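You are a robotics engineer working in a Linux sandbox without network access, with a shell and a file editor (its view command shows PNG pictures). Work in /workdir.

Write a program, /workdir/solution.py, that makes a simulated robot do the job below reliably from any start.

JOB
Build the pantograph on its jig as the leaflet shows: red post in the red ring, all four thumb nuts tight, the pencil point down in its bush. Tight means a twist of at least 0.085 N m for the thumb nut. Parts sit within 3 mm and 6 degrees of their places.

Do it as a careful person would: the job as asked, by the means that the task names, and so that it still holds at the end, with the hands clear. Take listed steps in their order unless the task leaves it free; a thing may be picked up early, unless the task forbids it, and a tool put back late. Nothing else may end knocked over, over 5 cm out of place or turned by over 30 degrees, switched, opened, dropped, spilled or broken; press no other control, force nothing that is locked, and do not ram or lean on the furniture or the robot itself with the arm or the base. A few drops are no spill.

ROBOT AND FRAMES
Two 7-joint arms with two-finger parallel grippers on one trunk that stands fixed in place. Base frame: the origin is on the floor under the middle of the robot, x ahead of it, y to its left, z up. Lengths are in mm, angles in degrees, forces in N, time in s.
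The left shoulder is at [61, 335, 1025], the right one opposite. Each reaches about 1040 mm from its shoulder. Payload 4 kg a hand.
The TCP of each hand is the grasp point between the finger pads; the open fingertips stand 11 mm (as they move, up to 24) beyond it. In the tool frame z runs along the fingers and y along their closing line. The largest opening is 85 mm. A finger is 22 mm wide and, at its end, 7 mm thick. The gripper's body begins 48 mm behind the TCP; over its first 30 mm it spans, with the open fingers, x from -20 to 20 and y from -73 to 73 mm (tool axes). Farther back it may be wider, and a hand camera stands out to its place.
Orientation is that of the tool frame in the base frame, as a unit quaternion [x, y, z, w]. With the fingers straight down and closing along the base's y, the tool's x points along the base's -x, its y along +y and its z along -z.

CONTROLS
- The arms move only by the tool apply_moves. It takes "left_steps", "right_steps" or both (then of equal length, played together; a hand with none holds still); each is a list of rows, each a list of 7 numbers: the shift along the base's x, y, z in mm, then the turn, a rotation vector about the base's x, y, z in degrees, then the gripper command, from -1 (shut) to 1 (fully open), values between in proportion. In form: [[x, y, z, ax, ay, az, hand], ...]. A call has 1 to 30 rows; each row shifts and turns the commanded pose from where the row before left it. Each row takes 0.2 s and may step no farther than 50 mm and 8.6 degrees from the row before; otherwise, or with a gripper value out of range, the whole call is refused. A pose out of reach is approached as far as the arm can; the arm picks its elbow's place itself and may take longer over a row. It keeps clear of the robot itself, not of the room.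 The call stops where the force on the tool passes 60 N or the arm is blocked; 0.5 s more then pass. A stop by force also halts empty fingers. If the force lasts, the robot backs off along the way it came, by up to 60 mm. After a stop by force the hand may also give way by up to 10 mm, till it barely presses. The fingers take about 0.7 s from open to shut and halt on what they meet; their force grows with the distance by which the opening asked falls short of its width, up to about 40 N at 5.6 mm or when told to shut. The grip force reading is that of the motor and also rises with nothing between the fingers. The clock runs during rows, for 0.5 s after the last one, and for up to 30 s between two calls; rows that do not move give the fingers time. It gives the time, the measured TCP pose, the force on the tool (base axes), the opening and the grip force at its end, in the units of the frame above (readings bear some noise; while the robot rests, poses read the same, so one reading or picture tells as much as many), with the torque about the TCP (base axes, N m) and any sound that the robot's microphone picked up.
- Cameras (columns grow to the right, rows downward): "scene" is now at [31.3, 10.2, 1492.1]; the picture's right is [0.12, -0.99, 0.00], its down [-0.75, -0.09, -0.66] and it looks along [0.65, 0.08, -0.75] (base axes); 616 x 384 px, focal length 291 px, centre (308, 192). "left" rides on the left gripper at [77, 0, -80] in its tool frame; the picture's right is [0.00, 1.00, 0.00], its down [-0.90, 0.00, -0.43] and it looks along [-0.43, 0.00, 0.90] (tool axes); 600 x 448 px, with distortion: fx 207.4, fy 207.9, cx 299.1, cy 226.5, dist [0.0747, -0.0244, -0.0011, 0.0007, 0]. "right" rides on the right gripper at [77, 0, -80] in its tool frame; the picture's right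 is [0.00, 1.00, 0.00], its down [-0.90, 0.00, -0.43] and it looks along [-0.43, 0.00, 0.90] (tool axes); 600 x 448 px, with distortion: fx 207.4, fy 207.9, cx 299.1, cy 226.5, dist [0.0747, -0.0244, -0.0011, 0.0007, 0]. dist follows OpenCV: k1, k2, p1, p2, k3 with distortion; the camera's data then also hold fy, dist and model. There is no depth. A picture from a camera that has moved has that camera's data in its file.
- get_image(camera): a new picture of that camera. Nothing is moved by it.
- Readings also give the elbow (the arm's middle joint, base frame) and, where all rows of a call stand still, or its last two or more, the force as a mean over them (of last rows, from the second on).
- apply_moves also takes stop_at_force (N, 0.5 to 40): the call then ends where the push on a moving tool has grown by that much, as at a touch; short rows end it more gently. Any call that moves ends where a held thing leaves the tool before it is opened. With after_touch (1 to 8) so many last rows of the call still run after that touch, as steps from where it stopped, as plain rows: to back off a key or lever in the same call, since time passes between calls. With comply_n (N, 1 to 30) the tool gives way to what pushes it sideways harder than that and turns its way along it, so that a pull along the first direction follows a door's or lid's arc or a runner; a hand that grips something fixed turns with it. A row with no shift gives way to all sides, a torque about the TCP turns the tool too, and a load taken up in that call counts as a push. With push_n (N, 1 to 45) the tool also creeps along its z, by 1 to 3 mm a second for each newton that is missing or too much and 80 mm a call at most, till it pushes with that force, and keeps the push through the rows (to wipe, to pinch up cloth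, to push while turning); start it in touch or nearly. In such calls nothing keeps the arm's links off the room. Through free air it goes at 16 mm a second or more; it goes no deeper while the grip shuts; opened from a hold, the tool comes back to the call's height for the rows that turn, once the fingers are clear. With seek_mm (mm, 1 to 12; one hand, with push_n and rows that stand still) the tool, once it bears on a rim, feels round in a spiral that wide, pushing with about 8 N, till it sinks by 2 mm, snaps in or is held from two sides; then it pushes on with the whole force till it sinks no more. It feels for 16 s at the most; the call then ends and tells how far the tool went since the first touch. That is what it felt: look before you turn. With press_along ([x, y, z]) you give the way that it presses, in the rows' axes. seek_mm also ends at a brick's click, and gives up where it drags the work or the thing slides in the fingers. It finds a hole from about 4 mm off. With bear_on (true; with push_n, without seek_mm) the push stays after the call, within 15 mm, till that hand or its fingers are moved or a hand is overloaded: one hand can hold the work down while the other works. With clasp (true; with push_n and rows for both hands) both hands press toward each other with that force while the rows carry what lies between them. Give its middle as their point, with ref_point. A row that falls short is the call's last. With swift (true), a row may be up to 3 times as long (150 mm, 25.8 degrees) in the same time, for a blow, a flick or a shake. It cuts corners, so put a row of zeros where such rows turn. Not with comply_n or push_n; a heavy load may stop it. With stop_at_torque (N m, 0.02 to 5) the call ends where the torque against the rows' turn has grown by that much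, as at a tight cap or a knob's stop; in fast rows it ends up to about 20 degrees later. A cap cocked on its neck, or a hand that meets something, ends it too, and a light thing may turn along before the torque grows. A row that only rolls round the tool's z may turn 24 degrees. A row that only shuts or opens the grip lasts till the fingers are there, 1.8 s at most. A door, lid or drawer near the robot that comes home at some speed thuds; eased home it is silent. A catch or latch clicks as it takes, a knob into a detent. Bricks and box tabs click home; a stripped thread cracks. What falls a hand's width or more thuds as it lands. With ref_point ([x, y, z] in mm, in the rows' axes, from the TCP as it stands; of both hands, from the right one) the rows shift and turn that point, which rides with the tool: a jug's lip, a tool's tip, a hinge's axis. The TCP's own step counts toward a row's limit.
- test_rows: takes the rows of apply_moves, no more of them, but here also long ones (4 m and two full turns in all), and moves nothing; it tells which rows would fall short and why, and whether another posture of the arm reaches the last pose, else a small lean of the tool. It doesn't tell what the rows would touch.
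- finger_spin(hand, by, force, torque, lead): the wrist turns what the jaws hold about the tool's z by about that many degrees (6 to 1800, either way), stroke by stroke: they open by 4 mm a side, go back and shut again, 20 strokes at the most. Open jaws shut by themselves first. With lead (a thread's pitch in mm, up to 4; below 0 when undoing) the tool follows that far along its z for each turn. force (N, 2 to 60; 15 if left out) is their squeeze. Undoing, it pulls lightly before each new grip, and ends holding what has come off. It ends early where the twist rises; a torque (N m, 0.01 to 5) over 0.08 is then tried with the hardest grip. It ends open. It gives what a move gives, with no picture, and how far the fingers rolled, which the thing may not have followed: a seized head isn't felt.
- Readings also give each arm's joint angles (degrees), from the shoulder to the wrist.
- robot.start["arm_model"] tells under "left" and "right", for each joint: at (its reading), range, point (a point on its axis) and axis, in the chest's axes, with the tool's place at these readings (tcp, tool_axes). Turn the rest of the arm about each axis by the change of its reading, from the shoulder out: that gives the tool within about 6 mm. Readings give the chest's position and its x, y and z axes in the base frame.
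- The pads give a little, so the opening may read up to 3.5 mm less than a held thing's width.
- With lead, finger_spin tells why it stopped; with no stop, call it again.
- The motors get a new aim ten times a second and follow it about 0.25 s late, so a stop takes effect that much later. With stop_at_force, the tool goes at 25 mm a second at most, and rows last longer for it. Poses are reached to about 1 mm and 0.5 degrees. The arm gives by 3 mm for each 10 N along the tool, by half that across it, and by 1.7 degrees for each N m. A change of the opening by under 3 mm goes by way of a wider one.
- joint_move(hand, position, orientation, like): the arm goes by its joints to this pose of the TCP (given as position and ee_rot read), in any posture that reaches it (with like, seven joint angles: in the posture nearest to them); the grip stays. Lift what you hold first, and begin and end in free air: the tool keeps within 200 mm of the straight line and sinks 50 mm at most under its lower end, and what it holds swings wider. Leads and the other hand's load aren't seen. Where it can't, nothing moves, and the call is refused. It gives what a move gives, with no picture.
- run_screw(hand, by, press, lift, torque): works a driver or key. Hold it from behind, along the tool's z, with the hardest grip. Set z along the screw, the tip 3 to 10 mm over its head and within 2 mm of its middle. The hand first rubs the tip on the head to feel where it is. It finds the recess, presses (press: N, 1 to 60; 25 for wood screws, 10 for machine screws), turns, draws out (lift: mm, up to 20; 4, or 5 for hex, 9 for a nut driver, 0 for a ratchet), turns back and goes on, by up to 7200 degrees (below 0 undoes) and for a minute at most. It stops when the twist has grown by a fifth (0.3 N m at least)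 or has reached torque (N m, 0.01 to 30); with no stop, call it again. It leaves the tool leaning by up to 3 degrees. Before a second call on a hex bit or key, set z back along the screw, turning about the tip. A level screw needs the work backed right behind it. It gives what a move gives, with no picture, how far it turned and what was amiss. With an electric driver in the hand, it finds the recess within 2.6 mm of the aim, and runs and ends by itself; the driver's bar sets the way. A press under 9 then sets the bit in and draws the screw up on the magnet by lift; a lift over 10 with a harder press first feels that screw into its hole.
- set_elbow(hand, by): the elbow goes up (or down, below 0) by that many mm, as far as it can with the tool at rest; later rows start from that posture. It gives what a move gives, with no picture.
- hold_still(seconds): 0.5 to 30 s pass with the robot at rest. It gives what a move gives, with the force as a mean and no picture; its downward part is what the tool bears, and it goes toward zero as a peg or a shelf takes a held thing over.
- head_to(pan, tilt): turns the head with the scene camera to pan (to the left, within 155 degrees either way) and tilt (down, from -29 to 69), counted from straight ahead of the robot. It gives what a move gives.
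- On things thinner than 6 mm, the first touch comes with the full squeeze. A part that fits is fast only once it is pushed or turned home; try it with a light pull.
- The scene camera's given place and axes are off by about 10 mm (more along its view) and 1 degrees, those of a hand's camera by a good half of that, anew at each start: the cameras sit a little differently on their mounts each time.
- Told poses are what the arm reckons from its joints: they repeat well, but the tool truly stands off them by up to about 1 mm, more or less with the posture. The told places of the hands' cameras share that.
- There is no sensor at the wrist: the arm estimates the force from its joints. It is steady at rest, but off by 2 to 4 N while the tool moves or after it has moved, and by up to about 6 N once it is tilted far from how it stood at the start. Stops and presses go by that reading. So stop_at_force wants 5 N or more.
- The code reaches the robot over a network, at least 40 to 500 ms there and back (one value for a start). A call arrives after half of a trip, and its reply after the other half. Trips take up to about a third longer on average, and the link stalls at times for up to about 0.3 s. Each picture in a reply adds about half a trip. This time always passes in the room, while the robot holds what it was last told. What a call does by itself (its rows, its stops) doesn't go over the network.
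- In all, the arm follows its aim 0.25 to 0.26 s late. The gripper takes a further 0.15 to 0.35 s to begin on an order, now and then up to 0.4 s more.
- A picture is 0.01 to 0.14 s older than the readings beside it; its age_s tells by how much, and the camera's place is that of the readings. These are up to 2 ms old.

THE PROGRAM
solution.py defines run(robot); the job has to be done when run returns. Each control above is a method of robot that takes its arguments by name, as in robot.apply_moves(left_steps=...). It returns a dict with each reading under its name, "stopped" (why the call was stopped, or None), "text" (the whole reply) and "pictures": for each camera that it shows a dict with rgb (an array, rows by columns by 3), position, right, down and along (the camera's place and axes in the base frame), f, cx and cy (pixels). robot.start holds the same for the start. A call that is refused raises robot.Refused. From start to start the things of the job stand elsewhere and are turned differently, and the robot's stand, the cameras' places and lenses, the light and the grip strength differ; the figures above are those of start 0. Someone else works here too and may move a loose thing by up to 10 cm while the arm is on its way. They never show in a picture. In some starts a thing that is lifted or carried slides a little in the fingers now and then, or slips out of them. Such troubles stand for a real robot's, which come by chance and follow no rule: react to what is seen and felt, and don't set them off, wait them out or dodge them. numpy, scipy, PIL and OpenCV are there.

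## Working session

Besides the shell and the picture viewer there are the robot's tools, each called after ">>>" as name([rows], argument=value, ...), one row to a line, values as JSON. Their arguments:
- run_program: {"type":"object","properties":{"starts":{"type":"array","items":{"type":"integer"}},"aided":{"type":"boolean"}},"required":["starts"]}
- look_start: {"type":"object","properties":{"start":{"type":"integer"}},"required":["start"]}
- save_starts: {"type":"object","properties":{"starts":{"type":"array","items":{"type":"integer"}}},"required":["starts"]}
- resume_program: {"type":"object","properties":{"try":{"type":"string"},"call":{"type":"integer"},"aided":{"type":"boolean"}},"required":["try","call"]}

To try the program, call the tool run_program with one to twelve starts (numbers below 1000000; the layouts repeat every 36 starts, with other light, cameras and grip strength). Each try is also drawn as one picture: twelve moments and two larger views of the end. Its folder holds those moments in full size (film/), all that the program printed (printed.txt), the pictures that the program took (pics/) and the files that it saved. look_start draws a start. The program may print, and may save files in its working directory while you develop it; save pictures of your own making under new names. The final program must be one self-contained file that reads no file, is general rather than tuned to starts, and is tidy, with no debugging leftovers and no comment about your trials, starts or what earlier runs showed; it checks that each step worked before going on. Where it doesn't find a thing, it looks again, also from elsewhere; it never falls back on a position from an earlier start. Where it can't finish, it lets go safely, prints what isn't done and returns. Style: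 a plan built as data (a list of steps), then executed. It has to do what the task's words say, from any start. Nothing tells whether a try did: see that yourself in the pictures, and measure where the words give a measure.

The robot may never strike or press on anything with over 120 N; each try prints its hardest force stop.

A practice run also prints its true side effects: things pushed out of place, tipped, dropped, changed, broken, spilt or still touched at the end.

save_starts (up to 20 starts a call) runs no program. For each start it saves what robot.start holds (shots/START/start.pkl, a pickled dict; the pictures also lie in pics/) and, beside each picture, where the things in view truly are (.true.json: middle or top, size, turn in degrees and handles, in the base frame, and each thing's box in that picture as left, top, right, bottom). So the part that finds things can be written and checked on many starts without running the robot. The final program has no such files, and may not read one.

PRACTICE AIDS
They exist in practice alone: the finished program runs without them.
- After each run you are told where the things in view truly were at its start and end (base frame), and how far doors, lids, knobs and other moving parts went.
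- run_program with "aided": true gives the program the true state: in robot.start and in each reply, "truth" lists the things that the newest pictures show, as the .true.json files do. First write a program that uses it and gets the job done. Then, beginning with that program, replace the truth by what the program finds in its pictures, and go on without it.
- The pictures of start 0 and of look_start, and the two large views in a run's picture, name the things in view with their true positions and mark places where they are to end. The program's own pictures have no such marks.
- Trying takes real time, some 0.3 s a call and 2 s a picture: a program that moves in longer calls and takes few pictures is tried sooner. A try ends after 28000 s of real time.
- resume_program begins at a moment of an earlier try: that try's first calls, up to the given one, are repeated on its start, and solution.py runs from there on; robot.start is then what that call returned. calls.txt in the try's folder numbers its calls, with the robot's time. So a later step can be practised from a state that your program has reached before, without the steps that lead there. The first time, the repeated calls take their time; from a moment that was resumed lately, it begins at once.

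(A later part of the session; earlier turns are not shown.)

View /workdir/m.png

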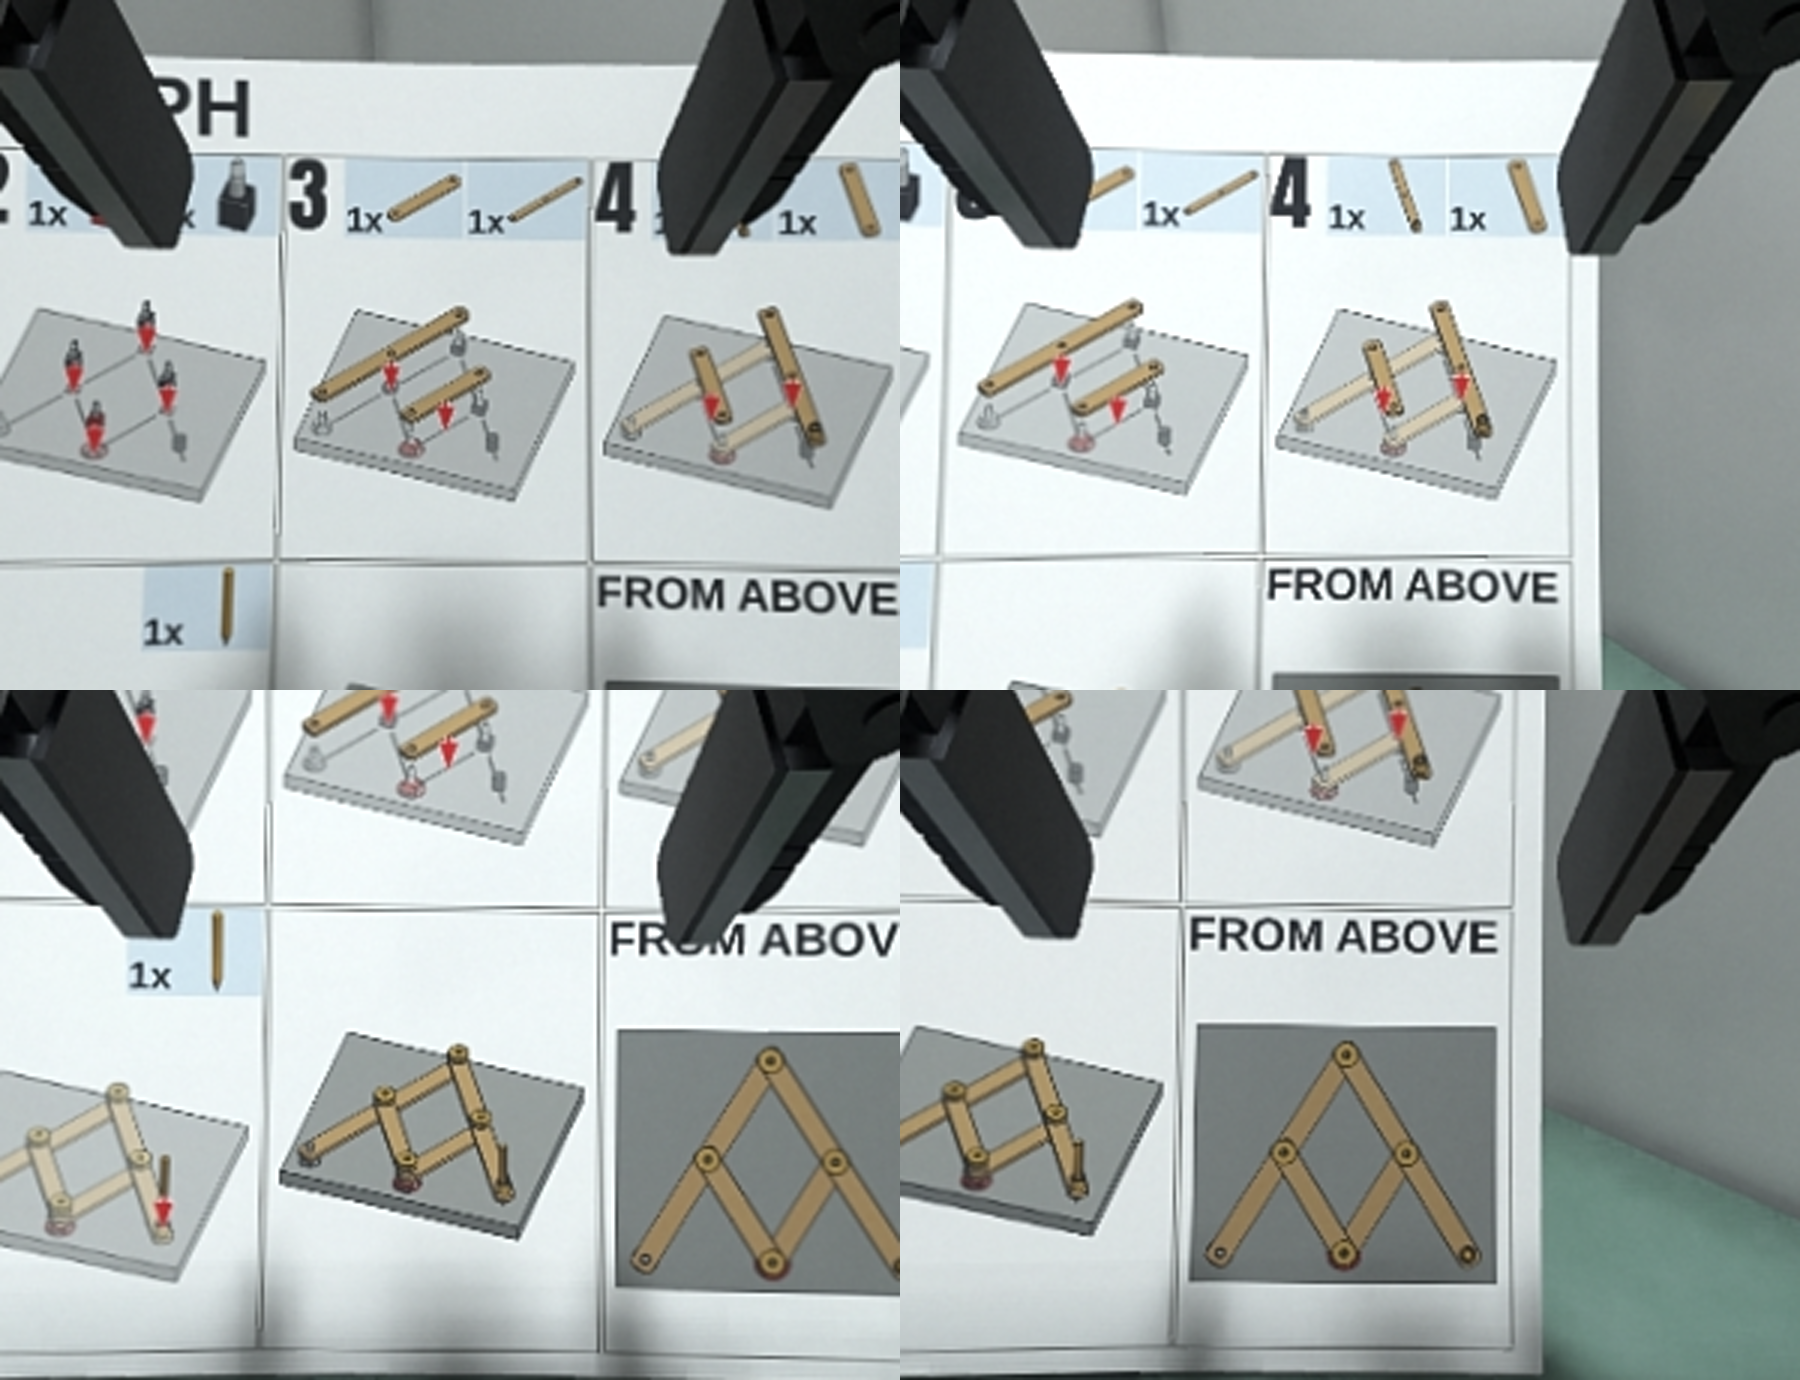

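View /workdir/m2.png

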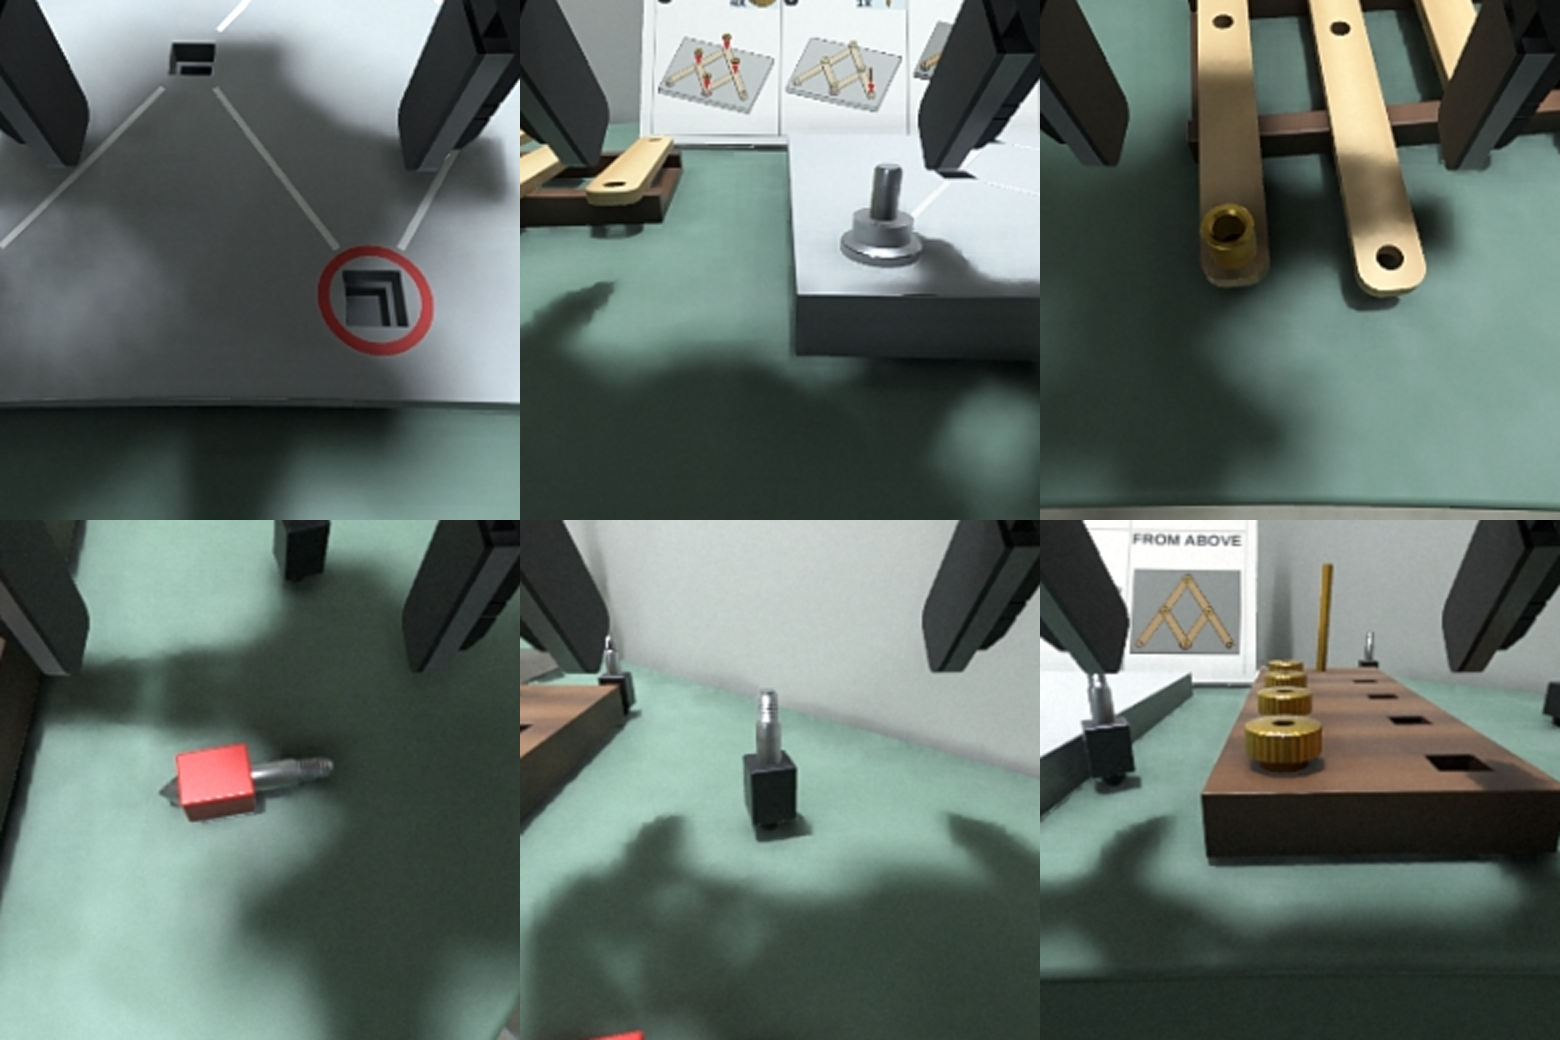

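```bash
cd /workdir; cat > dev/base.py <<'E'
import numpy as np, cv2, pickle
from scipy.spatial.transform import Rotation as Rot
DOWN = Rot.from_quat([0,1,0,0])
def ori(yaw=0,pitch=0,roll=0):
    return Rot.from_euler('z',yaw,degrees=True)*Rot.from_euler('y',-pitch,degrees=True)*Rot.from_euler('x',roll,degrees=True)*DOWN
class R:
    def __init__(s,robot):
        s.r=robot; s.last=robot.start; s.grip={'left':1,'right':1}; s.n=0
    def pose(s,h): return np.array(s.last[h+'_position']),Rot.from_quat(s.last[h+'_ee_rot'])
    def show(s,h,tag=''):
        L=s.last
        print(tag,h,'t',L['time_s'],L[h+'_position'],np.round((Rot.from_quat(L[h+'_ee_rot'])*DOWN.inv()).as_euler('ZYX',degrees=True),1),L['stopped'],'F',L[h+'_contact_force'],'T',L[h+'_torque'],'w',L[h+'_gripper_width'],L[h+'_gripper_force'],'j7',L[h+'_joint angles'][6])
    def go(s,h,p=None,q=None,g=None,step=40,**kw):
        p0,q0=s.pose(h)
        p=p0 if p is None else np.array(p,float); q=q0 if q is None else q
        if g is not None: s.grip[h]=g
        rv=(q*q0.inv()).as_rotvec(degrees=True); d=p-p0
        n=int(max(1,np.ceil(np.linalg.norm(d)/step),np.ceil(np.linalg.norm(rv)/8)))
        rows=[[*map(float,d/n),*map(float,rv/n),s.grip[h]]]*n
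        while rows:
            s.last=s.r.apply_moves(**{h+'_steps':rows[:30]},**kw); rows=rows[30:]
        s.show(h,str(np.round(p,1)))
        return s.last
    def rel(s,h,d=(0,0,0),a=(0,0,0),g=None,n=1,**kw):
        if g is not None: s.grip[h]=g
        s.last=s.r.apply_moves(**{h+'_steps':[[*[x/n for x in d],*[x/n for x in a],s.grip[h]]]*n},**kw)
        s.show(h,'rel %s %s'%(d,a)); return s.last
    def pic(s,c,name):
        r=s.r.get_image(camera=c); p=r['pictures'][c]
        p['reading']={k:v for k,v in s.last.items() if k not in('pictures',)}
        p['reply']={k:v for k,v in r.items() if k not in('pictures',)}
        pickle.dump(p,open(name+'.pkl','wb'))
        return r
E
cat dev/base.py > solution.py; cat >> solution.py <<'E'
def run(robot):
    r=R(robot)
    for h,sg,park in(('left',1,[480,420,1000]),('right',-1,[480,-350,1000])):
        k=0
        def V(p,q):
            nonlocal k
            r.go(h,p,q); x=r.pic(h,f'{h}{k:02d}'); k+=1; return x
        x=V([690,106,900],ori(0)); print({a:b for a,b in x.items() if a!='pictures'})
        for i in range(3): r.rel(h)
        r.last=robot.hold_still(seconds=1); r.show(h)
        for d in (0.3,0.3,0.3,-0.3,-0.3,-0.3,1,-1): r.rel(h,(0,d,0))
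        V([680,106,820],ori(0))
        V([680,160,820],ori(sg*30))
        V([680,50,820],ori(sg*60))
        V([690,106,850],ori(sg*90))
        V([680,106,820],ori(sg*90,15))
        V([660,106,850],ori(sg*135))
        V([640,106,850],ori(sg*180))
        V([640,106,810],ori(sg*180,-20))
        V([660,106,850],ori(sg*90,-25))
        V([660,106,830],ori(0,-25))
        V([680,106,830],ori(0,25))
        V([680,106,830],ori(0,0,25))
        V([680,106,830],ori(0,0,-25))
        V([660,106,800],ori(0))
        for g in (0.3,0,-0.3,-0.5,-0.7,-1):
            r.rel(h,g=g); r.pic(h,f'{h}_g{g}')
        r.rel(h,g=1)
        r.go(h,[660,106,900]); r.go(h,park)
E
```

```text
(no output)
```

>>> run_program(starts=[0])

```text
start 0: the program ran to its end; ended at 129 s after 114 calls; force stops 0; side effects: none; picture: runs/006_start0/film.png
truly, at the start (base frame, mm): black post middle [697.0, -283.0, 758.0], turned -75.0 degrees; black post middle [814.0, -196.0, 758.0], turned -178.0 degrees; black post middle [618.0, -70.0, 758.0], turned -61.0 degrees; red tracer post middle [617.0, -266.0, 742.0], turned -170.0 degrees; plain long bar middle [696.0, 370.0, 752.0], turned -173.0 degrees; short bar middle [701.0, 324.0, 752.0], turned -173.0 degrees; short bar middle [706.0, 278.0, 752.0], turned -173.0 degrees; long bar with bush middle [698.0, 416.0, 759.0], turned -173.0 degrees; short yellow pencil middle [784.0, -158.0, 782.0], turned -89.0 degrees; thumb nut middle [585.0, -135.0, 761.0], turned -89.0 degrees; thumb nut middle [635.0, -134.0, 761.0], turned -89.0 degrees; thumb nut middle [685.0, -133.0, 761.0], turned -89.0 degrees; thumb nut middle [735.0, -132.0, 761.0], turned -89.0 degrees; fittings board middle [685.0, -158.0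, 748.0], turned -89.0 degrees
truly, at the end (base frame, mm): black post middle [697.0, -283.0, 758.0], turned -75.0 degrees; black post middle [814.0, -196.0, 758.0], turned -178.0 degrees; black post middle [618.0, -70.0, 758.0], turned -61.0 degrees; red tracer post middle [617.0, -266.0, 742.0], turned -170.0 degrees; plain long bar middle [696.0, 370.0, 752.0], turned -173.0 degrees; short bar middle [701.0, 324.0, 752.0], turned -173.0 degrees; short bar middle [706.0, 278.0, 752.0], turned -173.0 degrees; long bar with bush middle [698.0, 416.0, 759.0], turned -173.0 degrees; short yellow pencil middle [784.0, -158.0, 782.0], turned -89.0 degrees; thumb nut middle [585.0, -135.0, 761.0], turned -89.0 degrees; thumb nut middle [635.0, -134.0, 761.0], turned -89.0 degrees; thumb nut middle [685.0, -133.0, 761.0], turned -89.0 degrees; thumb nut middle [735.0, -132.0, 761.0], turned -89.0 degrees; bar rest middle [698.0, 347.0, 742.0], turned -83.0 degrees; fittings board middle [685.0, -158.0, 748.0], turned -89.0 degrees
72.6, 68.2, 828.0] [-80.6  -0.2   1. ] None F [1.3, 0.5, -0.1] T [-0.04, 0.06, -0.04] w 85.1 0.1 j7 65.8
[640. 106. 850.] right t 93.0 [639.6, 105.4, 850.4] [-1.797e+02  3.000e-01 -1.000e-01] None F [-0.8, 0.5, 0.7] T [-0.09, 0.1, -0.04] w 85.1 0.1 j7 -36.7
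[640. 106. 810.] right t 95.2 [640.5, 105.8, 809.9] [179.7  19.6  -0.3] None F [0.7, -0.8, -1.2] T [0.01, -0.08, 0.09] w 85.1 0.3 j7 -56.3
[660. 106. 850.] right t 98.7 [658.5, 105.5, 850.1] [-89.9  25.1   0. ] None F [0.6, 0.8, 0.3] T [-0.32, 0.05, 0.11] w 85.1 0.1 j7 50.4
[660. 106. 830.] right t 100.8 [658.3, 106.0, 843.2] [-63.1  25.1   0.5] None F [0.7, -0.2, -1.0] T [0.08, -0.03, -0.03] w 85.1 0.0 j7 87.1
[680. 106. 830.] right t 103.9 [679.6, 105.6, 829.9] [  0.2 -25.1   0.1] None F [-0.1, 0.5, -1.8] T [-0.1, -0.15, -0.1] w 85.1 0.1 j7 108.4
[680. 106. 830.] right t 106.0 [681.2, 106.2, 830.5] [-0.5  0.5 25.2] None F [1.2, -0.2, 0.5] T [-0.2, 0.16, -0.02] w 85.1 0.0 j7 137.1
[680. 106. 830.] right t 108.2 [679.7, 105.8, 830.0] [-0.2 -0.2 10.1] None F [0.8, 1.3, -0.3] T [-0.24, 0.34, 0.06] w 85.1 0.0 j7 145.3
[660. 106. 800.] right t 109.5 [673.2, 104.8, 821.5] [-0.4 -0.3  7.6] None F [1.1, 0.9, -0.4] T [-0.13, 0.08, 0.08] w 85.1 0.1 j7 144.8
rel (0, 0, 0) (0, 0, 0) right t 111.4 [672.8, 105.2, 821.4] [-0.4 -0.3  7.6] None F [1.0, 0.6, -0.4] T [-0.03, 0.07, 0.09] w 55.1 0.0 j7 144.8
rel (0, 0, 0) (0, 0, 0) right t 113.0 [672.8, 105.2, 821.4] [-0.4 -0.3  7.6] None F [0.9, 0.6, -0.4] T [-0.04, 0.08, 0.07] w 41.9 0.1 j7 144.8
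rel (0, 0, 0) (0, 0, 0) right t 115.0 [672.8, 105.2, 821.4] [-0.4 -0.3  7.6] None F [0.9, 0.5, -0.4] T [-0.05, 0.11, 0.09] w 30.0 0.1 j7 144.8
rel (0, 0, 0) (0, 0, 0) right t 116.7 [672.8, 105.2, 821.4] [-0.4 -0.3  7.6] None F [0.8, 0.6, -0.2] T [-0.06, 0.06, 0.08] w 21.1 0.1 j7 144.8
rel (0, 0, 0) (0, 0, 0) right t 118.3 [672.8, 105.2, 821.4] [-0.4 -0.3  7.6] None F [0.8, 0.6, -0.1] T [-0.03, 0.07, 0.04] w 13.2 0.1 j7 144.8
rel (0, 0, 0) (0, 0, 0) right t 119.9 [672.8, 105.2, 821.4] [-0.4 -0.3  7.6] None F [0.9, 0.6, -0.1] T [0.0, 0.1, 0.06] w 0.0 30.3 j7 144.8
rel (0, 0, 0) (0, 0, 0) right t 122.3 [672.8, 105.2, 821.4] [-0.4 -0.3  7.6] None F [0.8, 0.6, -0.1] T [0.02, 0.08, 0.06] w 85.1 0.0 j7 144.8
[660. 106. 900.] right t 124.6 [658.5, 103.9, 899.0] [-0.3 -0.6  7.9] None F [-0.6, 0.5, -1.0] T [-0.04, -0.02, -0.04] w 85.1 0.0 j7 143.9
[ 480. -350. 1000.] right t 128.5 [481.7, -348.6, 1001.9] [-0.3 -0.4  7.8] None F [0.6, 1.0, -0.5] T [-0.21, -0.01, -0.04] w 85.1 0.1 j7 140.0
```

```bash
cd /workdir; sed 's/ T \[[^]]*\]//; s/rel (0, 0, 0) (0, 0, 0)/0/' runs/006_start0/printed.txt | cut -c1-150 | head -62; python3 -c "
import pickle
p=pickle.load(open('runs/006_start0/right09.pkl','rb'));print(p['reply']);print(p['reading']['text'])
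p=pickle.load(open('runs/006_start0/right10.pkl','rb'));print(p['reading']['text'][:300])"
```

```text
[690. 106. 900.] left t 2.0 [690.7, 104.7, 900.0] [-0.   0.2 -0.1] None F [1.0, -0.4, -0.5] w 85.1 0.1 j7 152.4
{'stopped': None, 'text': 'taken', 'taken': ''}
0 left t 3.3 [690.3, 105.9, 899.9] [0. 0. 0.] None F [1.2, -0.7, -0.4] w 85.1 0.1 j7 152.2
0 left t 4.2 [690.3, 105.9, 899.8] [0. 0. 0.] None F [1.2, -0.5, -0.4] w 85.1 0.0 j7 152.2
0 left t 5.2 [690.3, 105.9, 899.8] [0. 0. 0.] None F [1.1, -0.3, -0.4] w 85.1 0.0 j7 152.2
 left t 6.9 [690.3, 105.9, 899.8] [0. 0. 0.] None F [1.3, -0.2, -0.6] w 85.1 0.1 j7 152.2
rel (0, 0.3, 0) (0, 0, 0) left t 7.8 [690.3, 105.9, 899.8] [0. 0. 0.] None F [1.5, 0.1, -0.5] w 85.1 0.1 j7 152.2
rel (0, 0.3, 0) (0, 0, 0) left t 8.8 [690.3, 105.9, 899.8] [0. 0. 0.] None F [1.4, 0.5, -0.3] w 85.1 0.0 j7 152.2
rel (0, 0.3, 0) (0, 0, 0) left t 9.7 [690.3, 105.9, 899.8] [0. 0. 0.] None F [1.6, 0.4, -0.1] w 85.1 0.0 j7 152.2
rel (0, -0.3, 0) (0, 0, 0) left t 10.6 [690.3, 105.9, 899.8] [0. 0. 0.] None F [1.7, 0.3, -0.4] w 85.1 0.1 j7 152.2
rel (0, -0.3, 0) (0, 0, 0) left t 11.5 [690.3, 105.9, 899.8] [0. 0. 0.] None F [1.8, 0.3, -0.2] w 85.1 0.1 j7 152.2
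rel (0, -0.3, 0) (0, 0, 0) left t 12.4 [690.3, 105.9, 899.8] [0. 0. 0.] None F [1.8, 0.4, 0.0] w 85.1 0.1 j7 152.2
rel (0, 1, 0) (0, 0, 0) left t 13.3 [690.3, 105.9, 899.8] [0. 0. 0.] None F [1.4, 0.5, 0.0] w 85.1 0.1 j7 152.2
rel (0, -1, 0) (0, 0, 0) left t 14.3 [690.3, 105.9, 899.8] [0. 0. 0.] None F [1.8, 0.4, 0.0] w 85.1 0.0 j7 152.2
[680. 106. 820.] left t 15.6 [680.9, 105.4, 821.0] [ 0.  -0.1  0. ] None F [0.0, 0.8, -0.4] w 85.1 0.1 j7 149.4
[680. 160. 820.] left t 17.4 [679.1, 160.3, 818.9] [30.  -0.   0.1] None F [0.7, -0.3, -1.0] w 85.1 0.1 j7 125.4
[680.  50. 820.] left t 19.3 [680.4, 50.0, 820.5] [60.2  0.   0.2] None F [0.7, 1.0, -2.2] w 85.1 0.1 j7 91.0
[690. 106. 850.] left t 21.2 [689.5, 106.2, 849.7] [90.1  0.1 -0.2] None F [-0.4, -0.6, -1.0] w 85.1 0.1 j7 67.5
[680. 106. 820.] left t 22.9 [680.9, 105.5, 820.8] [ 89.9 -14.8   0.3] None F [-0.7, -0.1, -0.5] w 85.1 0.1 j7 61.6
[660. 106. 850.] left t 25.1 [659.7, 106.3, 850.1] [134.9  -0.2  -0.2] None F [0.8, 0.2, -1.3] w 85.1 0.1 j7 25.7
[640. 106. 850.] left t 27.6 [639.7, 106.3, 850.0] [-1.799e+02 -1.000e-01 -3.000e-01] None F [0.2, 0.5, -2.2] w 85.1 0.0 j7 -15.2
[640. 106. 810.] left t 29.5 [639.7, 105.5, 810.6] [179.9  20.1   0.2] None F [1.6, 0.5, -0.9] w 85.1 0.1 j7 -8.7
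[660. 106. 850.] left t 33.0 [659.6, 106.2, 849.4] [89.8 25.1  0. ] None F [1.5, 1.1, -1.3] w 85.1 0.1 j7 80.6
[660. 106. 830.] left t 36.0 [659.7, 106.0, 836.5] [29.4 24.9 -0.5] None F [0.9, 0.4, 0.5] w 85.1 0.1 j7 132.6
[680. 106. 830.] left t 39.1 [679.0, 106.1, 830.5] [  0.1 -24.8  -0. ] None F [0.2, -0.1, -1.9] w 85.1 0.2 j7 128.5
[680. 106. 830.] left t 41.4 [680.2, 105.7, 829.9] [-0.2 -0.4 25.2] None F [-0.7, -0.5, 0.0] w 85.1 0.0 j7 148.3
[680. 106. 830.] left t 43.9 [679.7, 105.3, 830.2] [ -0.3   0.3 -25. ] None F [0.6, 1.6, -0.8] w 85.1 0.1 j7 166.5
[660. 106. 800.] left t 45.9 [660.9, 106.3, 798.9] [ 0.1 -0.2 -0.1] None F [-0.1, -0.9, -1.2] w 85.1 0.2 j7 150.0
0 left t 47.5 [661.2, 106.5, 799.5] [ 0.1 -0.2 -0.1] None F [0.1, -0.6, -1.2] w 55.1 0.0 j7 150.0
0 left t 49.2 [661.2, 106.5, 799.5] [ 0.1 -0.2 -0.1] None F [0.3, -0.3, -1.3] w 42.2 0.1 j7 150.0
0 left t 50.9 [661.2, 106.5, 799.5] [ 0.1 -0.2 -0.1] None F [-0.1, 0.0, -1.4] w 30.4 0.1 j7 150.0
0 left t 52.6 [661.2, 106.5, 799.5] [ 0.1 -0.2 -0.1] None F [-0.3, -0.1, -1.2] w 21.1 0.0 j7 150.0
0 left t 54.3 [661.2, 106.5, 799.5] [ 0.1 -0.2 -0.1] None F [0.0, 0.0, -1.4] w 12.5 0.1 j7 150.0
0 left t 55.9 [661.2, 106.6, 799.5] [ 0.1 -0.2 -0.1] None F [0.2, -0.2, -1.3] w 0.0 29.4 j7 150.0
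0 left t 58.2 [661.2, 106.5, 799.5] [ 0.1 -0.2 -0.1] None F [0.3, -0.4, -1.4] w 85.1 0.0 j7 150.0
[660. 106. 900.] left t 59.7 [659.1, 105.7, 900.1] [ 0.1 -0.2 -0.2] None F [-0.5, -1.1, -0.1] w 85.1 0.0 j7 151.2
[ 480.  420. 1000.] left t 63.1 [481.1, 419.2, 999.1] [ 0.1 -0.2 -0.1] None F [0.3, 0.9, 0.0] w 85.1 0.1 j7 175.3
[690. 106. 900.] right t 66.8 [661.5, 45.1, 914.2] [-0.  -0.2  0.1] None F [-0.3, 0.0, -0.5] w 85.1 0.1 j7 147.5
{'stopped': None, 'text': 'taken', 'taken': ''}
0 right t 68.1 [661.6, 45.0, 914.1] [-0.  -0.2  0.1] None F [-0.2, 0.0, -0.5] w 85.1 0.0 j7 147.5
0 right t 69.1 [661.6, 45.0, 914.1] [-0.  -0.2  0.1] None F [-0.3, 0.1, -0.6] w 85.1 0.1 j7 147.5
0 right t 70.0 [661.6, 45.0, 914.1] [-0.  -0.2  0.1] None F [-0.1, 0.1, -0.4] w 85.1 0.0 j7 147.5
 right t 71.7 [661.6, 44.9, 914.1] [-0.  -0.2  0.1] None F [-0.2, 0.3, -0.5] w 85.1 0.1 j7 147.5
rel (0, 0.3, 0) (0, 0, 0) right t 72.7 [661.6, 45.0, 914.1] [-0.  -0.2  0.1] None F [-0.2, 0.4, -0.6] w 85.1 0.0 j7 147.5
rel (0, 0.3, 0) (0, 0, 0) right t 73.6 [661.6, 44.9, 914.1] [-0.  -0.2  0.1] None F [-0.1, 0.5, -0.5] w 85.1 0.1 j7 147.5
rel (0, 0.3, 0) (0, 0, 0) right t 74.5 [661.7, 46.0, 914.0] [-0.  -0.3  0.1] None F [-0.2, 0.4, -0.9] w 85.1 0.1 j7 147.4
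rel (0, -0.3, 0) (0, 0, 0) right t 75.4 [661.7, 45.9, 914.0] [-0.  -0.3  0.1] None F [-0.3, 0.4, -1.0] w 85.1 0.2 j7 147.4
rel (0, -0.3, 0) (0, 0, 0) right t 76.3 [661.8, 45.9, 914.0] [-0.  -0.3  0.1] None F [-0.3, 0.4, -1.0] w 85.1 0.1 j7 147.4
rel (0, -0.3, 0) (0, 0, 0) right t 77.2 [661.4, 44.7, 913.7] [ 0.1 -0.2  0.1] None F [-0.4, 0.2, -0.7] w 85.1 0.1 j7 146.7
rel (0, 1, 0) (0, 0, 0) right t 78.2 [662.2, 45.6, 913.6] [-0.  -0.3  0.2] None F [-0.4, 0.4, -0.9] w 85.1 0.0 j7 147.5
rel (0, -1, 0) (0, 0, 0) right t 79.2 [661.6, 44.7, 913.5] [ 0.1 -0.3  0.1] None F [-0.5, 0.9, -0.8] w 85.1 0.1 j7 146.5
[680. 106. 820.] right t 80.3 [663.9, 53.7, 897.6] [-0.1 -0.5  0.3] None F [0.5, 1.3, -1.0] w 85.1 0.0 j7 146.7
[680. 160. 820.] right t 81.6 [662.9, 61.5, 890.9] [-2.8 -1.   0.3] None F [-0.1, 1.7, -0.9] w 85.1 0.0 j7 143.4
[680.  50. 820.] right t 84.3 [680.0, 50.8, 820.4] [-59.7   0.2   0.3] None F [0.4, 0.1, -1.2] w 85.1 0.0 j7 86.6
[690. 106. 850.] right t 85.5 [679.9, 56.2, 822.7] [-63.8   0.3   0.6] None F [1.4, 0.7, -2.0] w 85.1 0.0 j7 84.1
[680. 106. 820.] right t 87.0 [678.6, 58.4, 822.9] [-64.6  -0.4   0.8] None F [1.3, 0.2, -1.1] w 85.1 0.1 j7 81.6
[660. 106. 850.] right t 88.8 [672.6, 68.2, 828.0] [-80.6  -0.2   1. ] None F [1.3, 0.5, -0.1] w 85.1 0.1 j7 65.8
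[640. 106. 850.] right t 93.0 [639.6, 105.4, 850.4] [-1.797e+02  3.000e-01 -1.000e-01] None F [-0.8, 0.5, 0.7] w 85.1 0.1 j7 -36.7
[640. 106. 810.] right t 95.2 [640.5, 105.8, 809.9] [179.7  19.6  -0.3] None F [0.7, -0.8, -1.2] w 85.1 0.3 j7 -56.3
[660. 106. 850.] right t 98.7 [658.5, 105.5, 850.1] [-89.9  25.1   0. ] None F [0.6, 0.8, 0.3] w 85.1 0.1 j7 50.4
[660. 106. 830.] right t 100.8 [658.3, 106.0, 843.2] [-63.1  25.1   0.5] None F [0.7, -0.2, -1.0] w 85.1 0.0 j7 87.1
[680. 106. 830.] right t 103.9 [679.6, 105.6, 829.9] [  0.2 -25.1   0.1] None F [-0.1, 0.5, -1.8] w 85.1 0.1 j7 108.4
{'stopped': None, 'text': 'taken', 'taken': ''}
time_s: 98.7
left_position: [481.1, 419.4, 999.4]
left_ee_rot: [-0.001, 1.0, -0.001, 0.002]
left_contact_force: [0.6, -0.4, 0.0]
left_torque: [0.19, 0.0, 0.21]
left_gripper_width: 85.1
left_gripper_force: 0.0
left_joint angles: [-41.9, 24.7, -43.4, 91.2, 17.6, 70.9, 175.3]
left_elbow: [183.1, 449.9, 1408.9]
right_position: [658.5, 105.5, 850.1]
right_ee_rot: [0.69, 0.691, 0.154, -0.154]
right_contact_force: [0.6, 0.8, 0.3]
right_torque: [-0.32, 0.05, 0.11]
right_gripper_width: 85.1
right_gripper_force: 0.1
right_joint angles: [12.7, 69.6, -50.8, 44.0, 28.1, 63.6, 50.4]
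right_elbow: [444.9, -251.1, 1176.0]
right joints allow a turn about the tool's z of: [250.0, -130.0]
chest position: [-0.1, -0.0, 1024.8]
chest axes: [[1.0, 0.0, 0.0], [0.0, 1.0, 0.0], [0.0, 0.0, 1.0]]
head pan, tilt: [6.7, 48.9]
time_s: 100.8
left_position: [481.1, 419.5, 999.4]
left_ee_rot: [-0.001, 1.0, -0.001, 0.002]
left_contact_force: [0.1, 0.2, -0.2]
left_torque: [0.1, -0.05, 0.3]
left_gripper_width: 85.1
left_gripper_force: 0.1
left_joint angles: [-41.9, 24.8, -43.4, 91.2, 17.6, 70.9, 175.3]
left_elbow: [183.1, 449.9
```

```bash
cd /workdir; cat > dev/geo.py <<'E'
import numpy as np, cv2, pickle
from scipy.spatial.transform import Rotation as Rot
def load(f): return pickle.load(open(f,'rb'))
def camR(p):
    M=np.array([p['right'],p['down'],p['along']]).T
    u,_,v=np.linalg.svd(M); return u@v
def proj(p,X,corr=None):
    R=camR(p); c=np.array(p['position'],float)
    if corr is not None:
        c=c+R@corr[:3]; R=R@Rot.from_rotvec(corr[3:6]).as_matrix()
    Y=(np.asarray(X,float)-c)@R
    x=Y[...,0]/Y[...,2]; y=Y[...,1]/Y[...,2]
    k1,k2,p1,p2,k3=p.get('dist',np.zeros(5))
    r2=x*x+y*y; k=1+k1*r2+k2*r2*r2+k3*r2**3
    xd=x*k+2*p1*x*y+p2*(r2+2*x*x); yd=y*k+p1*(r2+2*y*y)+2*p2*x*y
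    bad=(Y[...,2]<1)|(r2>3.2)
    return np.where(bad[...,None],-1e4,np.stack([p['cx']+p['f']*xd,p['cy']+p.get('fy',p['f'])*yd],-1))
def ortho(p,c,half,z,res,corr=None):
    xs=c[0]+np.arange(half[0],-half[0],-res); ys=c[1]+np.arange(half[1],-half[1],-res)
    X=np.stack([*np.meshgrid(xs,ys,indexing='ij'),np.full((len(xs),len(ys)),z)],-1)
    uv=proj(p,X,corr).astype('float32')
    return cv2.remap(p['rgb'],uv[...,0],uv[...,1],cv2.INTER_CUBIC)
def save(n,im): cv2.imwrite(n,im[...,::-1])
def grid(ims,n):
    ims=list(ims)
    while len(ims)%n: ims.append(ims[0]*0)
    return np.vstack([np.hstack(ims[i:i+n]) for i in range(0,len(ims),n)])
E
python3 -c "
import sys;sys.path.insert(0,'dev')
from geo import *
save('m.png',grid([ortho(load(f'runs/006_start0/left{k:02d}.pkl'),(694,106),(150,160),755,0.8) for k in (0,1,4,7,11,12)],3))
"
```

```text
(no output)
```

View /workdir/m.png

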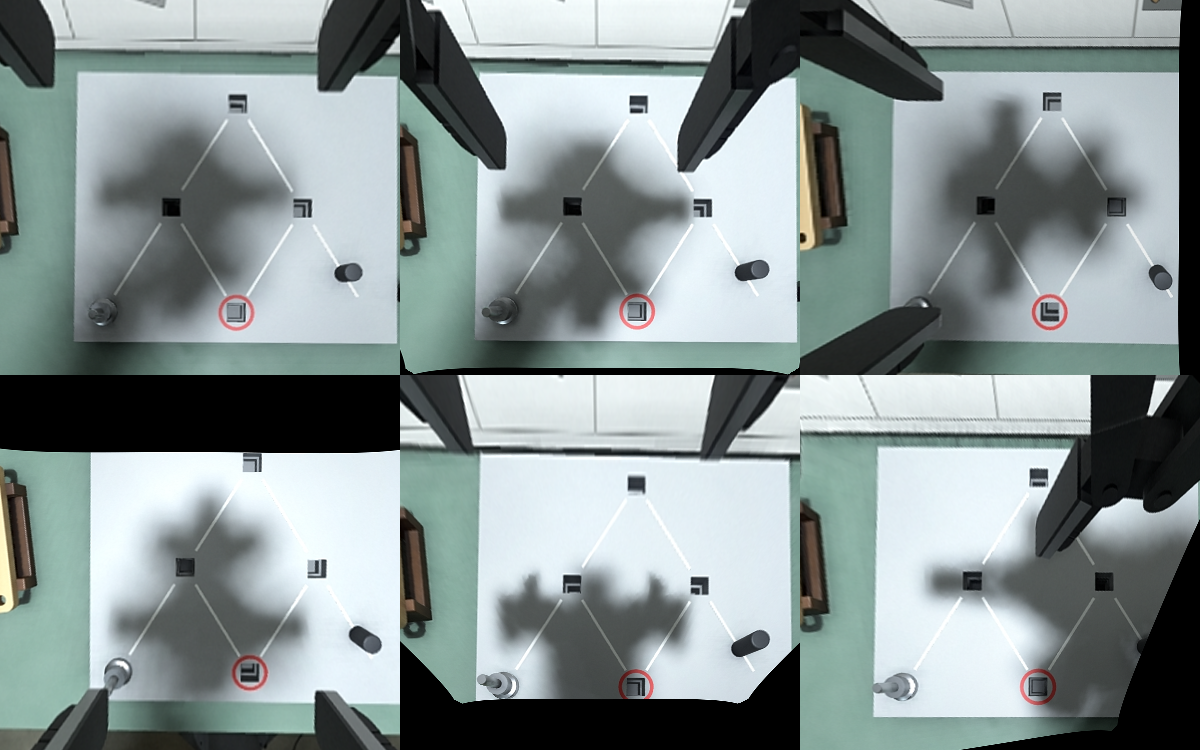

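```bash
cd /workdir; cat > dev/ba0.py <<'E'
import sys;sys.path.insert(0,'dev')
from geo import *
from scipy.optimize import least_squares
from scipy.ndimage import map_coordinates, gaussian_filter
np.set_printoptions(precision=3,suppress=True,linewidth=160)
def jig(g):
    # g: x,y,z,yaw, a(dx), b(dy), pocket half, rin, rout, front, back, left, right
    a,b,h,ri,ro,fr,bk,lf,rt=g[4:13]
    P=[];N=[];C=[]
    for cx,cy in((0,0),(a,b),(a,-b),(2*a,0)):
        for n in((1,0),(0,1),(-1,0),(0,-1)):
            n=np.array(n);t=np.array([-n[1],n[0]])
            for s in(-4,0,4): P.append(np.array([cx,cy])+n*h+t*s);N.append(n);C.append(0)
    for t in np.arange(0,6.28,.3):
        n=np.array([np.cos(t),np.sin(t)])
        P.append(n*ri);N.append(n);C.append(1);P.append(n*ro);N.append(-n);C.append(1)
    for s in np.linspace(-110,110,12):
        P.append([-fr,s]);N.append([1,0]);C.append(2);P.append([bk,s]);N.append([-1,0]);C.append(2)
    for s in np.linspace(-10,175,10):
        P.append([s,lf]);N.append([0,-1]);C.append(2);P.append([s,-rt]);N.append([0,1]);C.append(2)
    P=np.array(P,float);N=np.array(N,float)
    R=Rot.from_euler('z',g[3]).as_matrix()
    P=np.c_[P,np.zeros(len(P))]@R.T+g[:3];N=np.c_[N,np.zeros(len(P))]@R.T
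    return P,N,np.array(C)
def chans(p):
    im=p['rgb'].astype(float)
    L=im.mean(2); red=im[...,0]-im[...,1]
    return [L,red,im[...,0]]
def measure(p,ch,P,N,C,corr,reach):
    uv=proj(p,P,corr); T=np.cross(N,[0,0,1]); t=proj(p,P+T*.5,corr)-uv; t/=np.linalg.norm(t,axis=1)[:,None]+1e-9
    n=np.c_[-t[:,1],t[:,0]]; n*=np.sign(((proj(p,P+N*.5,corr)-uv)*n).sum(1))[:,None]
    s=np.arange(-reach-1,reach+1.01,.25)
    Q=uv[:,None,None]+n[:,None,None]*s[None,:,None,None]+t[:,None,None]*np.array([-1,0,1])[None,None,:,None]
    prof=np.zeros((len(P),len(s)))
    for c in range(3):
        m=C==c; prof[m]=map_coordinates(ch[c],[Q[m][...,1],Q[m][...,0]],order=1).mean(2)
    d=prof[:,4:]-prof[:,:-4]; s2=s[2:-2]
    k=np.argmax(d[:,1:-1]*(1-.3*(s2[1:-1]/reach)**2),1)+1; i=np.arange(len(P))
    w=np.maximum(d-0.5*d[i,k][:,None],0)*(abs(s2[None]-s2[k][:,None])<1.3)
    off=(w*s2).sum(1)/(w.sum(1)+1e-9)
    ok=(d[i,k]>12)&(uv[:,0]>8)&(uv[:,0]<592)&(uv[:,1]>8)&(uv[:,1]<440)
    fing=(uv[:,1]>260)&(abs(uv[:,0]-300)>70-(uv[:,1]-330).clip(0)*1.0)
    return uv+n*off[:,None],n,ok&~fing
def fit(run,h,ks,g,corr,extra=False):
    ps=[load(f'{run}/{h}{k:02d}.pkl') for k in ks]; chs=[chans(p) for p in ps]
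    x=np.r_[g,corr,0,0,0,0]
    def PP(p,x):
        q=dict(p); q['f']=p['f']*(1+x[19]);q['fy']=p['fy']*(1+x[19]);q['cx']=p['cx']+x[20];q['cy']=p['cy']+x[21];q['dist']=p['dist']+np.array([x[22],0,0,0,0]);return q
    for it,reach in enumerate((14,10,7,5,4,3,2,2,2)):
        P,N,C=jig(x[:13]); M=[measure(PP(p,x),c,P,N,C,x[13:19],reach) for p,c in zip(ps,chs)]
        def res(x,split=False):
            P,_,_=jig(x[:13])
            r=[((proj(PP(p,x),P[ok],x[13:19])-uv[ok])*n[ok]).sum(1) for p,(uv,n,ok) in zip(ps,M)]
            if split: return r
            return np.r_[np.concatenate(r),(x[4:13]-g[4:13])*(30 if it<3 else .01),x[19:]*(1e-3 if extra and it>4 else 1e4)]
        x=least_squares(res,x,loss='cauchy',f_scale=reach/6,x_scale='jac').x
    print(h,x[:3],np.degrees(x[3]),x[4:13],'\n corr',x[13:16],np.degrees(x[16:19]),x[19:],'\n',np.array([np.median(abs(r)) for r in res(x,True)]))
    return x
if __name__=='__main__':
    g=np.array([594,69,755,0,83.9,53,7.8,11.5,14,24,192,130,130.])
    for e in (0,1):
        x=fit('runs/006_start0','left',range(15),g,np.array([-5.,0,0,0,0,0]),e); np.save('dev/l%d.npy'%e,x)
        x=fit('runs/006_start0','right',range(15),x[:13],np.zeros(6),e); np.save('dev/r%d.npy'%e,x)
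E
time python3 dev/ba0.py
```

```text
left [600.149  70.988 753.3  ] 0.0028204694683912224 [ 84.547  52.835   7.441  11.428  14.408  23.903 193.059 129.591 129.594] 
 corr [-4.596  2.382  2.248] [-0.686 -0.156 -0.649] [ 0. -0. -0. -0.] 
 [0.147 0.242 0.13  0.198 0.16  0.19  0.185 0.169 0.253 0.183 0.196 0.355 0.127 0.186 0.335]
right [599.58   71.645 752.745] 0.026443687884285222 [ 84.872  53.013   7.423  11.444  14.451  23.946 193.781 129.926 129.929] 
 corr [-3.493 -0.034  2.87 ] [ 0.087 -0.081  0.267] [ 0. -0. -0.  0.] 
 [0.228 0.158 0.133 0.131 0.106 0.221 0.145 0.241 0.171 0.118 0.172 0.112 0.099 0.302 0.107]
left [600.171  70.991 753.249] 0.0154309116198779 [ 84.515  52.828   7.441  11.425  14.406  23.912 193.023 129.555 129.567] 
 corr [-4.825  2.256  2.334] [-0.66  -0.194 -0.66 ] [ 0.001 -0.504 -0.258 -0.001] 
 [0.126 0.236 0.113 0.211 0.158 0.235 0.19  0.146 0.24  0.184 0.187 0.303 0.087 0.203 0.248]
right [599.638  71.653 752.774] 0.04187339824601419 [ 84.813  52.94    7.424  11.436  14.448  23.936 193.594 129.777 129.736] 
 corr [-3.694 -0.121  3.028] [ 0.153 -0.126  0.268] [ 0.001 -0.47  -0.396 -0.   ] 
 [0.213 0.168 0.122 0.137 0.1   0.191 0.143 0.23  0.159 0.11  0.114 0.104 0.089 0.25  0.122]
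real	0m13.835s
user	0m23.950s
sys	0m0.505s
```

```bash
cd /workdir; cat > dev/t1.py <<'E'
import sys;sys.path.insert(0,'dev')
from geo import *
import json,glob
ims=[]
for s in range(36):
    d=load(f'shots/{s}/start.pkl')
    lf=[t for f in glob.glob(f'shots/{s}/pics/*.true.json') for t in json.load(open(f))['things'] if t['name']=='leaflet']
    out=[]
    for c,p in d['pictures'].items():
        o=ortho(p,(700,50),(300,550),753,2).astype(float)
        red=((o[...,0]-o[...,1:].max(2))/(o.sum(2)+30)).clip(0)
        yy,xx=np.mgrid[-12:13,-12:13];r=np.hypot(xx,yy)*2
        k=np.exp(-((r-13)/2.5)**2);k/=k.sum();k2=((r<6)|((r>19)&(r<23)))*1.;k-=k2/k2.sum()
        sc=cv2.filter2D(red,-1,k); i,j=np.unravel_index(sc.argmax(),sc.shape)
        out.append((c[0],1000-2*int(i),600-2*int(j),round(float(sc.max()),2)))
    print(s,[(t['centre'],t['yaw']) for t in lf[:1]],out)
    ims.append(ortho(d['pictures']['scene'],(700,50),(260,560),745,2.5))
save('m.png',grid(ims,4))
E
python3 dev/t1.py
```

```text
0 [] [('s', 606, -262, 0.1), ('r', 598, 80, 0.06), ('l', 586, -246, 0.09)]
1 [([919.0, 106.0, 868.0], -90.0)] [('s', 672, -216, 0.1), ('r', 602, 74, 0.07), ('l', 686, -208, 0.1)]
2 [] [('s', 550, -176, 0.08), ('r', 594, 146, 0.08), ('l', 544, -196, 0.14)]
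3 [] [('s', 624, -288, 0.13), ('r', 608, -276, 0.06), ('l', 598, -284, 0.1)]
4 [([848.0, 106.0, 868.0], -90.0)] [('s', 732, -228, 0.12), ('r', 526, 72, 0.12), ('l', 526, 64, 0.09)]
5 [([848.0, 177.0, 868.0], -90.0)] [('s', 646, -160, 0.1), ('r', 526, 156, 0.11), ('l', 652, -170, 0.11)]
6 [] [('s', 694, -352, 0.08), ('r', 692, -364, 0.08), ('l', 690, -360, 0.07)]
7 [] [('s', 564, -128, 0.07), ('r', 600, 152, 0.08), ('l', 550, -130, 0.08)]
8 [([884.0, 142.0, 868.0], -90.0)] [('s', 620, -234, 0.1), ('r', 566, 112, 0.1), ('l', 630, -218, 0.14)]
9 [] [('s', 662, -82, 0.09), ('r', 682, -90, 0.08), ('l', 688, -78, 0.11)]
10 [([848.0, 36.0, 868.0], -90.0)] [('s', 462, 34, 0.06), ('r', 490, 28, 0.08), ('l', 530, -4, 0.06)]
11 [([919.0, 106.0, 868.0], -90.0)] [('s', 698, -210, 0.08), ('r', 724, -238, 0.07), ('l', 720, -222, 0.09)]
12 [([848.0, 36.0, 868.0], -90.0)] [('s', 728, -292, 0.09), ('r', 700, -280, 0.06), ('l', 708, -244, 0.09)]
13 [([919.0, 106.0, 868.0], -90.0)] [('s', 536, -202, 0.08), ('r', 594, 78, 0.09), ('l', 554, -182, 0.11)]
14 [] [('s', 716, -208, 0.09), ('r', 694, -210, 0.05), ('l', 708, -200, 0.07)]
15 [] [('s', 582, -222, 0.09), ('r', 566, 104, 0.07), ('l', 544, -246, 0.1)]
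16 [] [('s', 774, -232, 0.1), ('r', 758, -228, 0.09), ('l', 768, -218, 0.11)]
17 [] [('s', 750, -152, 0.09), ('r', 754, -176, 0.07), ('l', 526, 74, 0.06)]
18 [([884.0, 71.0, 868.0], -90.0)] [('s', 674, -266, 0.11), ('r', 578, 50, 0.11), ('l', 678, -280, 0.12)]
19 [([919.0, 106.0, 868.0], -90.0)] [('s', 542, -218, 0.1), ('r', 600, 84, 0.07), ('l', 552, -206, 0.1)]
20 [([884.0, 71.0, 868.0], -90.0)] [('s', 686, -262, 0.08), ('r', 712, -272, 0.05), ('l', 706, -282, 0.14)]
21 [] [('s', 590, -294, 0.09), ('r', 600, 8, 0.08), ('l', 594, -276, 0.1)]
22 [] [('s', 572, -48, 0.09), ('r', 596, 72, 0.09), ('l', 556, -64, 0.08)]
23 [([919.0, 106.0, 868.0], -90.0)] [('s', 818, -238, 0.12), ('r', 794, -264, 0.09), ('l', 792, -248, 0.08)]
24 [] [('s', 620, -342, 0.08), ('r', 638, -16, 0.1), ('l', 604, -336, 0.12)]
25 [([884.0, 71.0, 868.0], -90.0)] [('s', 762, -284, 0.11), ('r', 562, 42, 0.1), ('l', 768, -260, 0.12)]
26 [] [('s', 594, -236, 0.09), ('r', 606, 74, 0.08), ('l', 614, -198, 0.09)]
27 [] [('s', 576, -158, 0.11), ('r', 592, 144, 0.07), ('l', 580, -166, 0.11)]
28 [] [('s', 558, -262, 0.11), ('r', 552, -252, 0.07), ('l', 570, -222, 0.09)]
29 [] [('s', 576, -208, 0.09), ('r', 592, 70, 0.07), ('l', 558, -230, 0.11)]
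30 [] [('s', 546, -106, 0.08), ('r', 604, 4, 0.06), ('l', 562, -86, 0.11)]
31 [] [('s', 538, -240, 0.08), ('r', 520, 66, 0.06), ('l', 536, -260, 0.1)]
32 [] [('s', 602, -274, 0.09), ('r', 590, -260, 0.07), ('l', 584, -252, 0.12)]
33 [] [('s', 572, -226, 0.09), ('r', 578, -180, 0.04), ('l', 594, -192, 0.09)]
34 [([848.0, 106.0, 868.0], -90.0)] [('s', 682, -308, 0.09), ('r', 694, -276, 0.09), ('l', 690, -278, 0.13)]
35 [([848.0, 106.0, 868.0], -90.0)] [('s', 598, -254, 0.1), ('r', 616, -230, 0.07), ('l', 618, -218, 0.11)]
```

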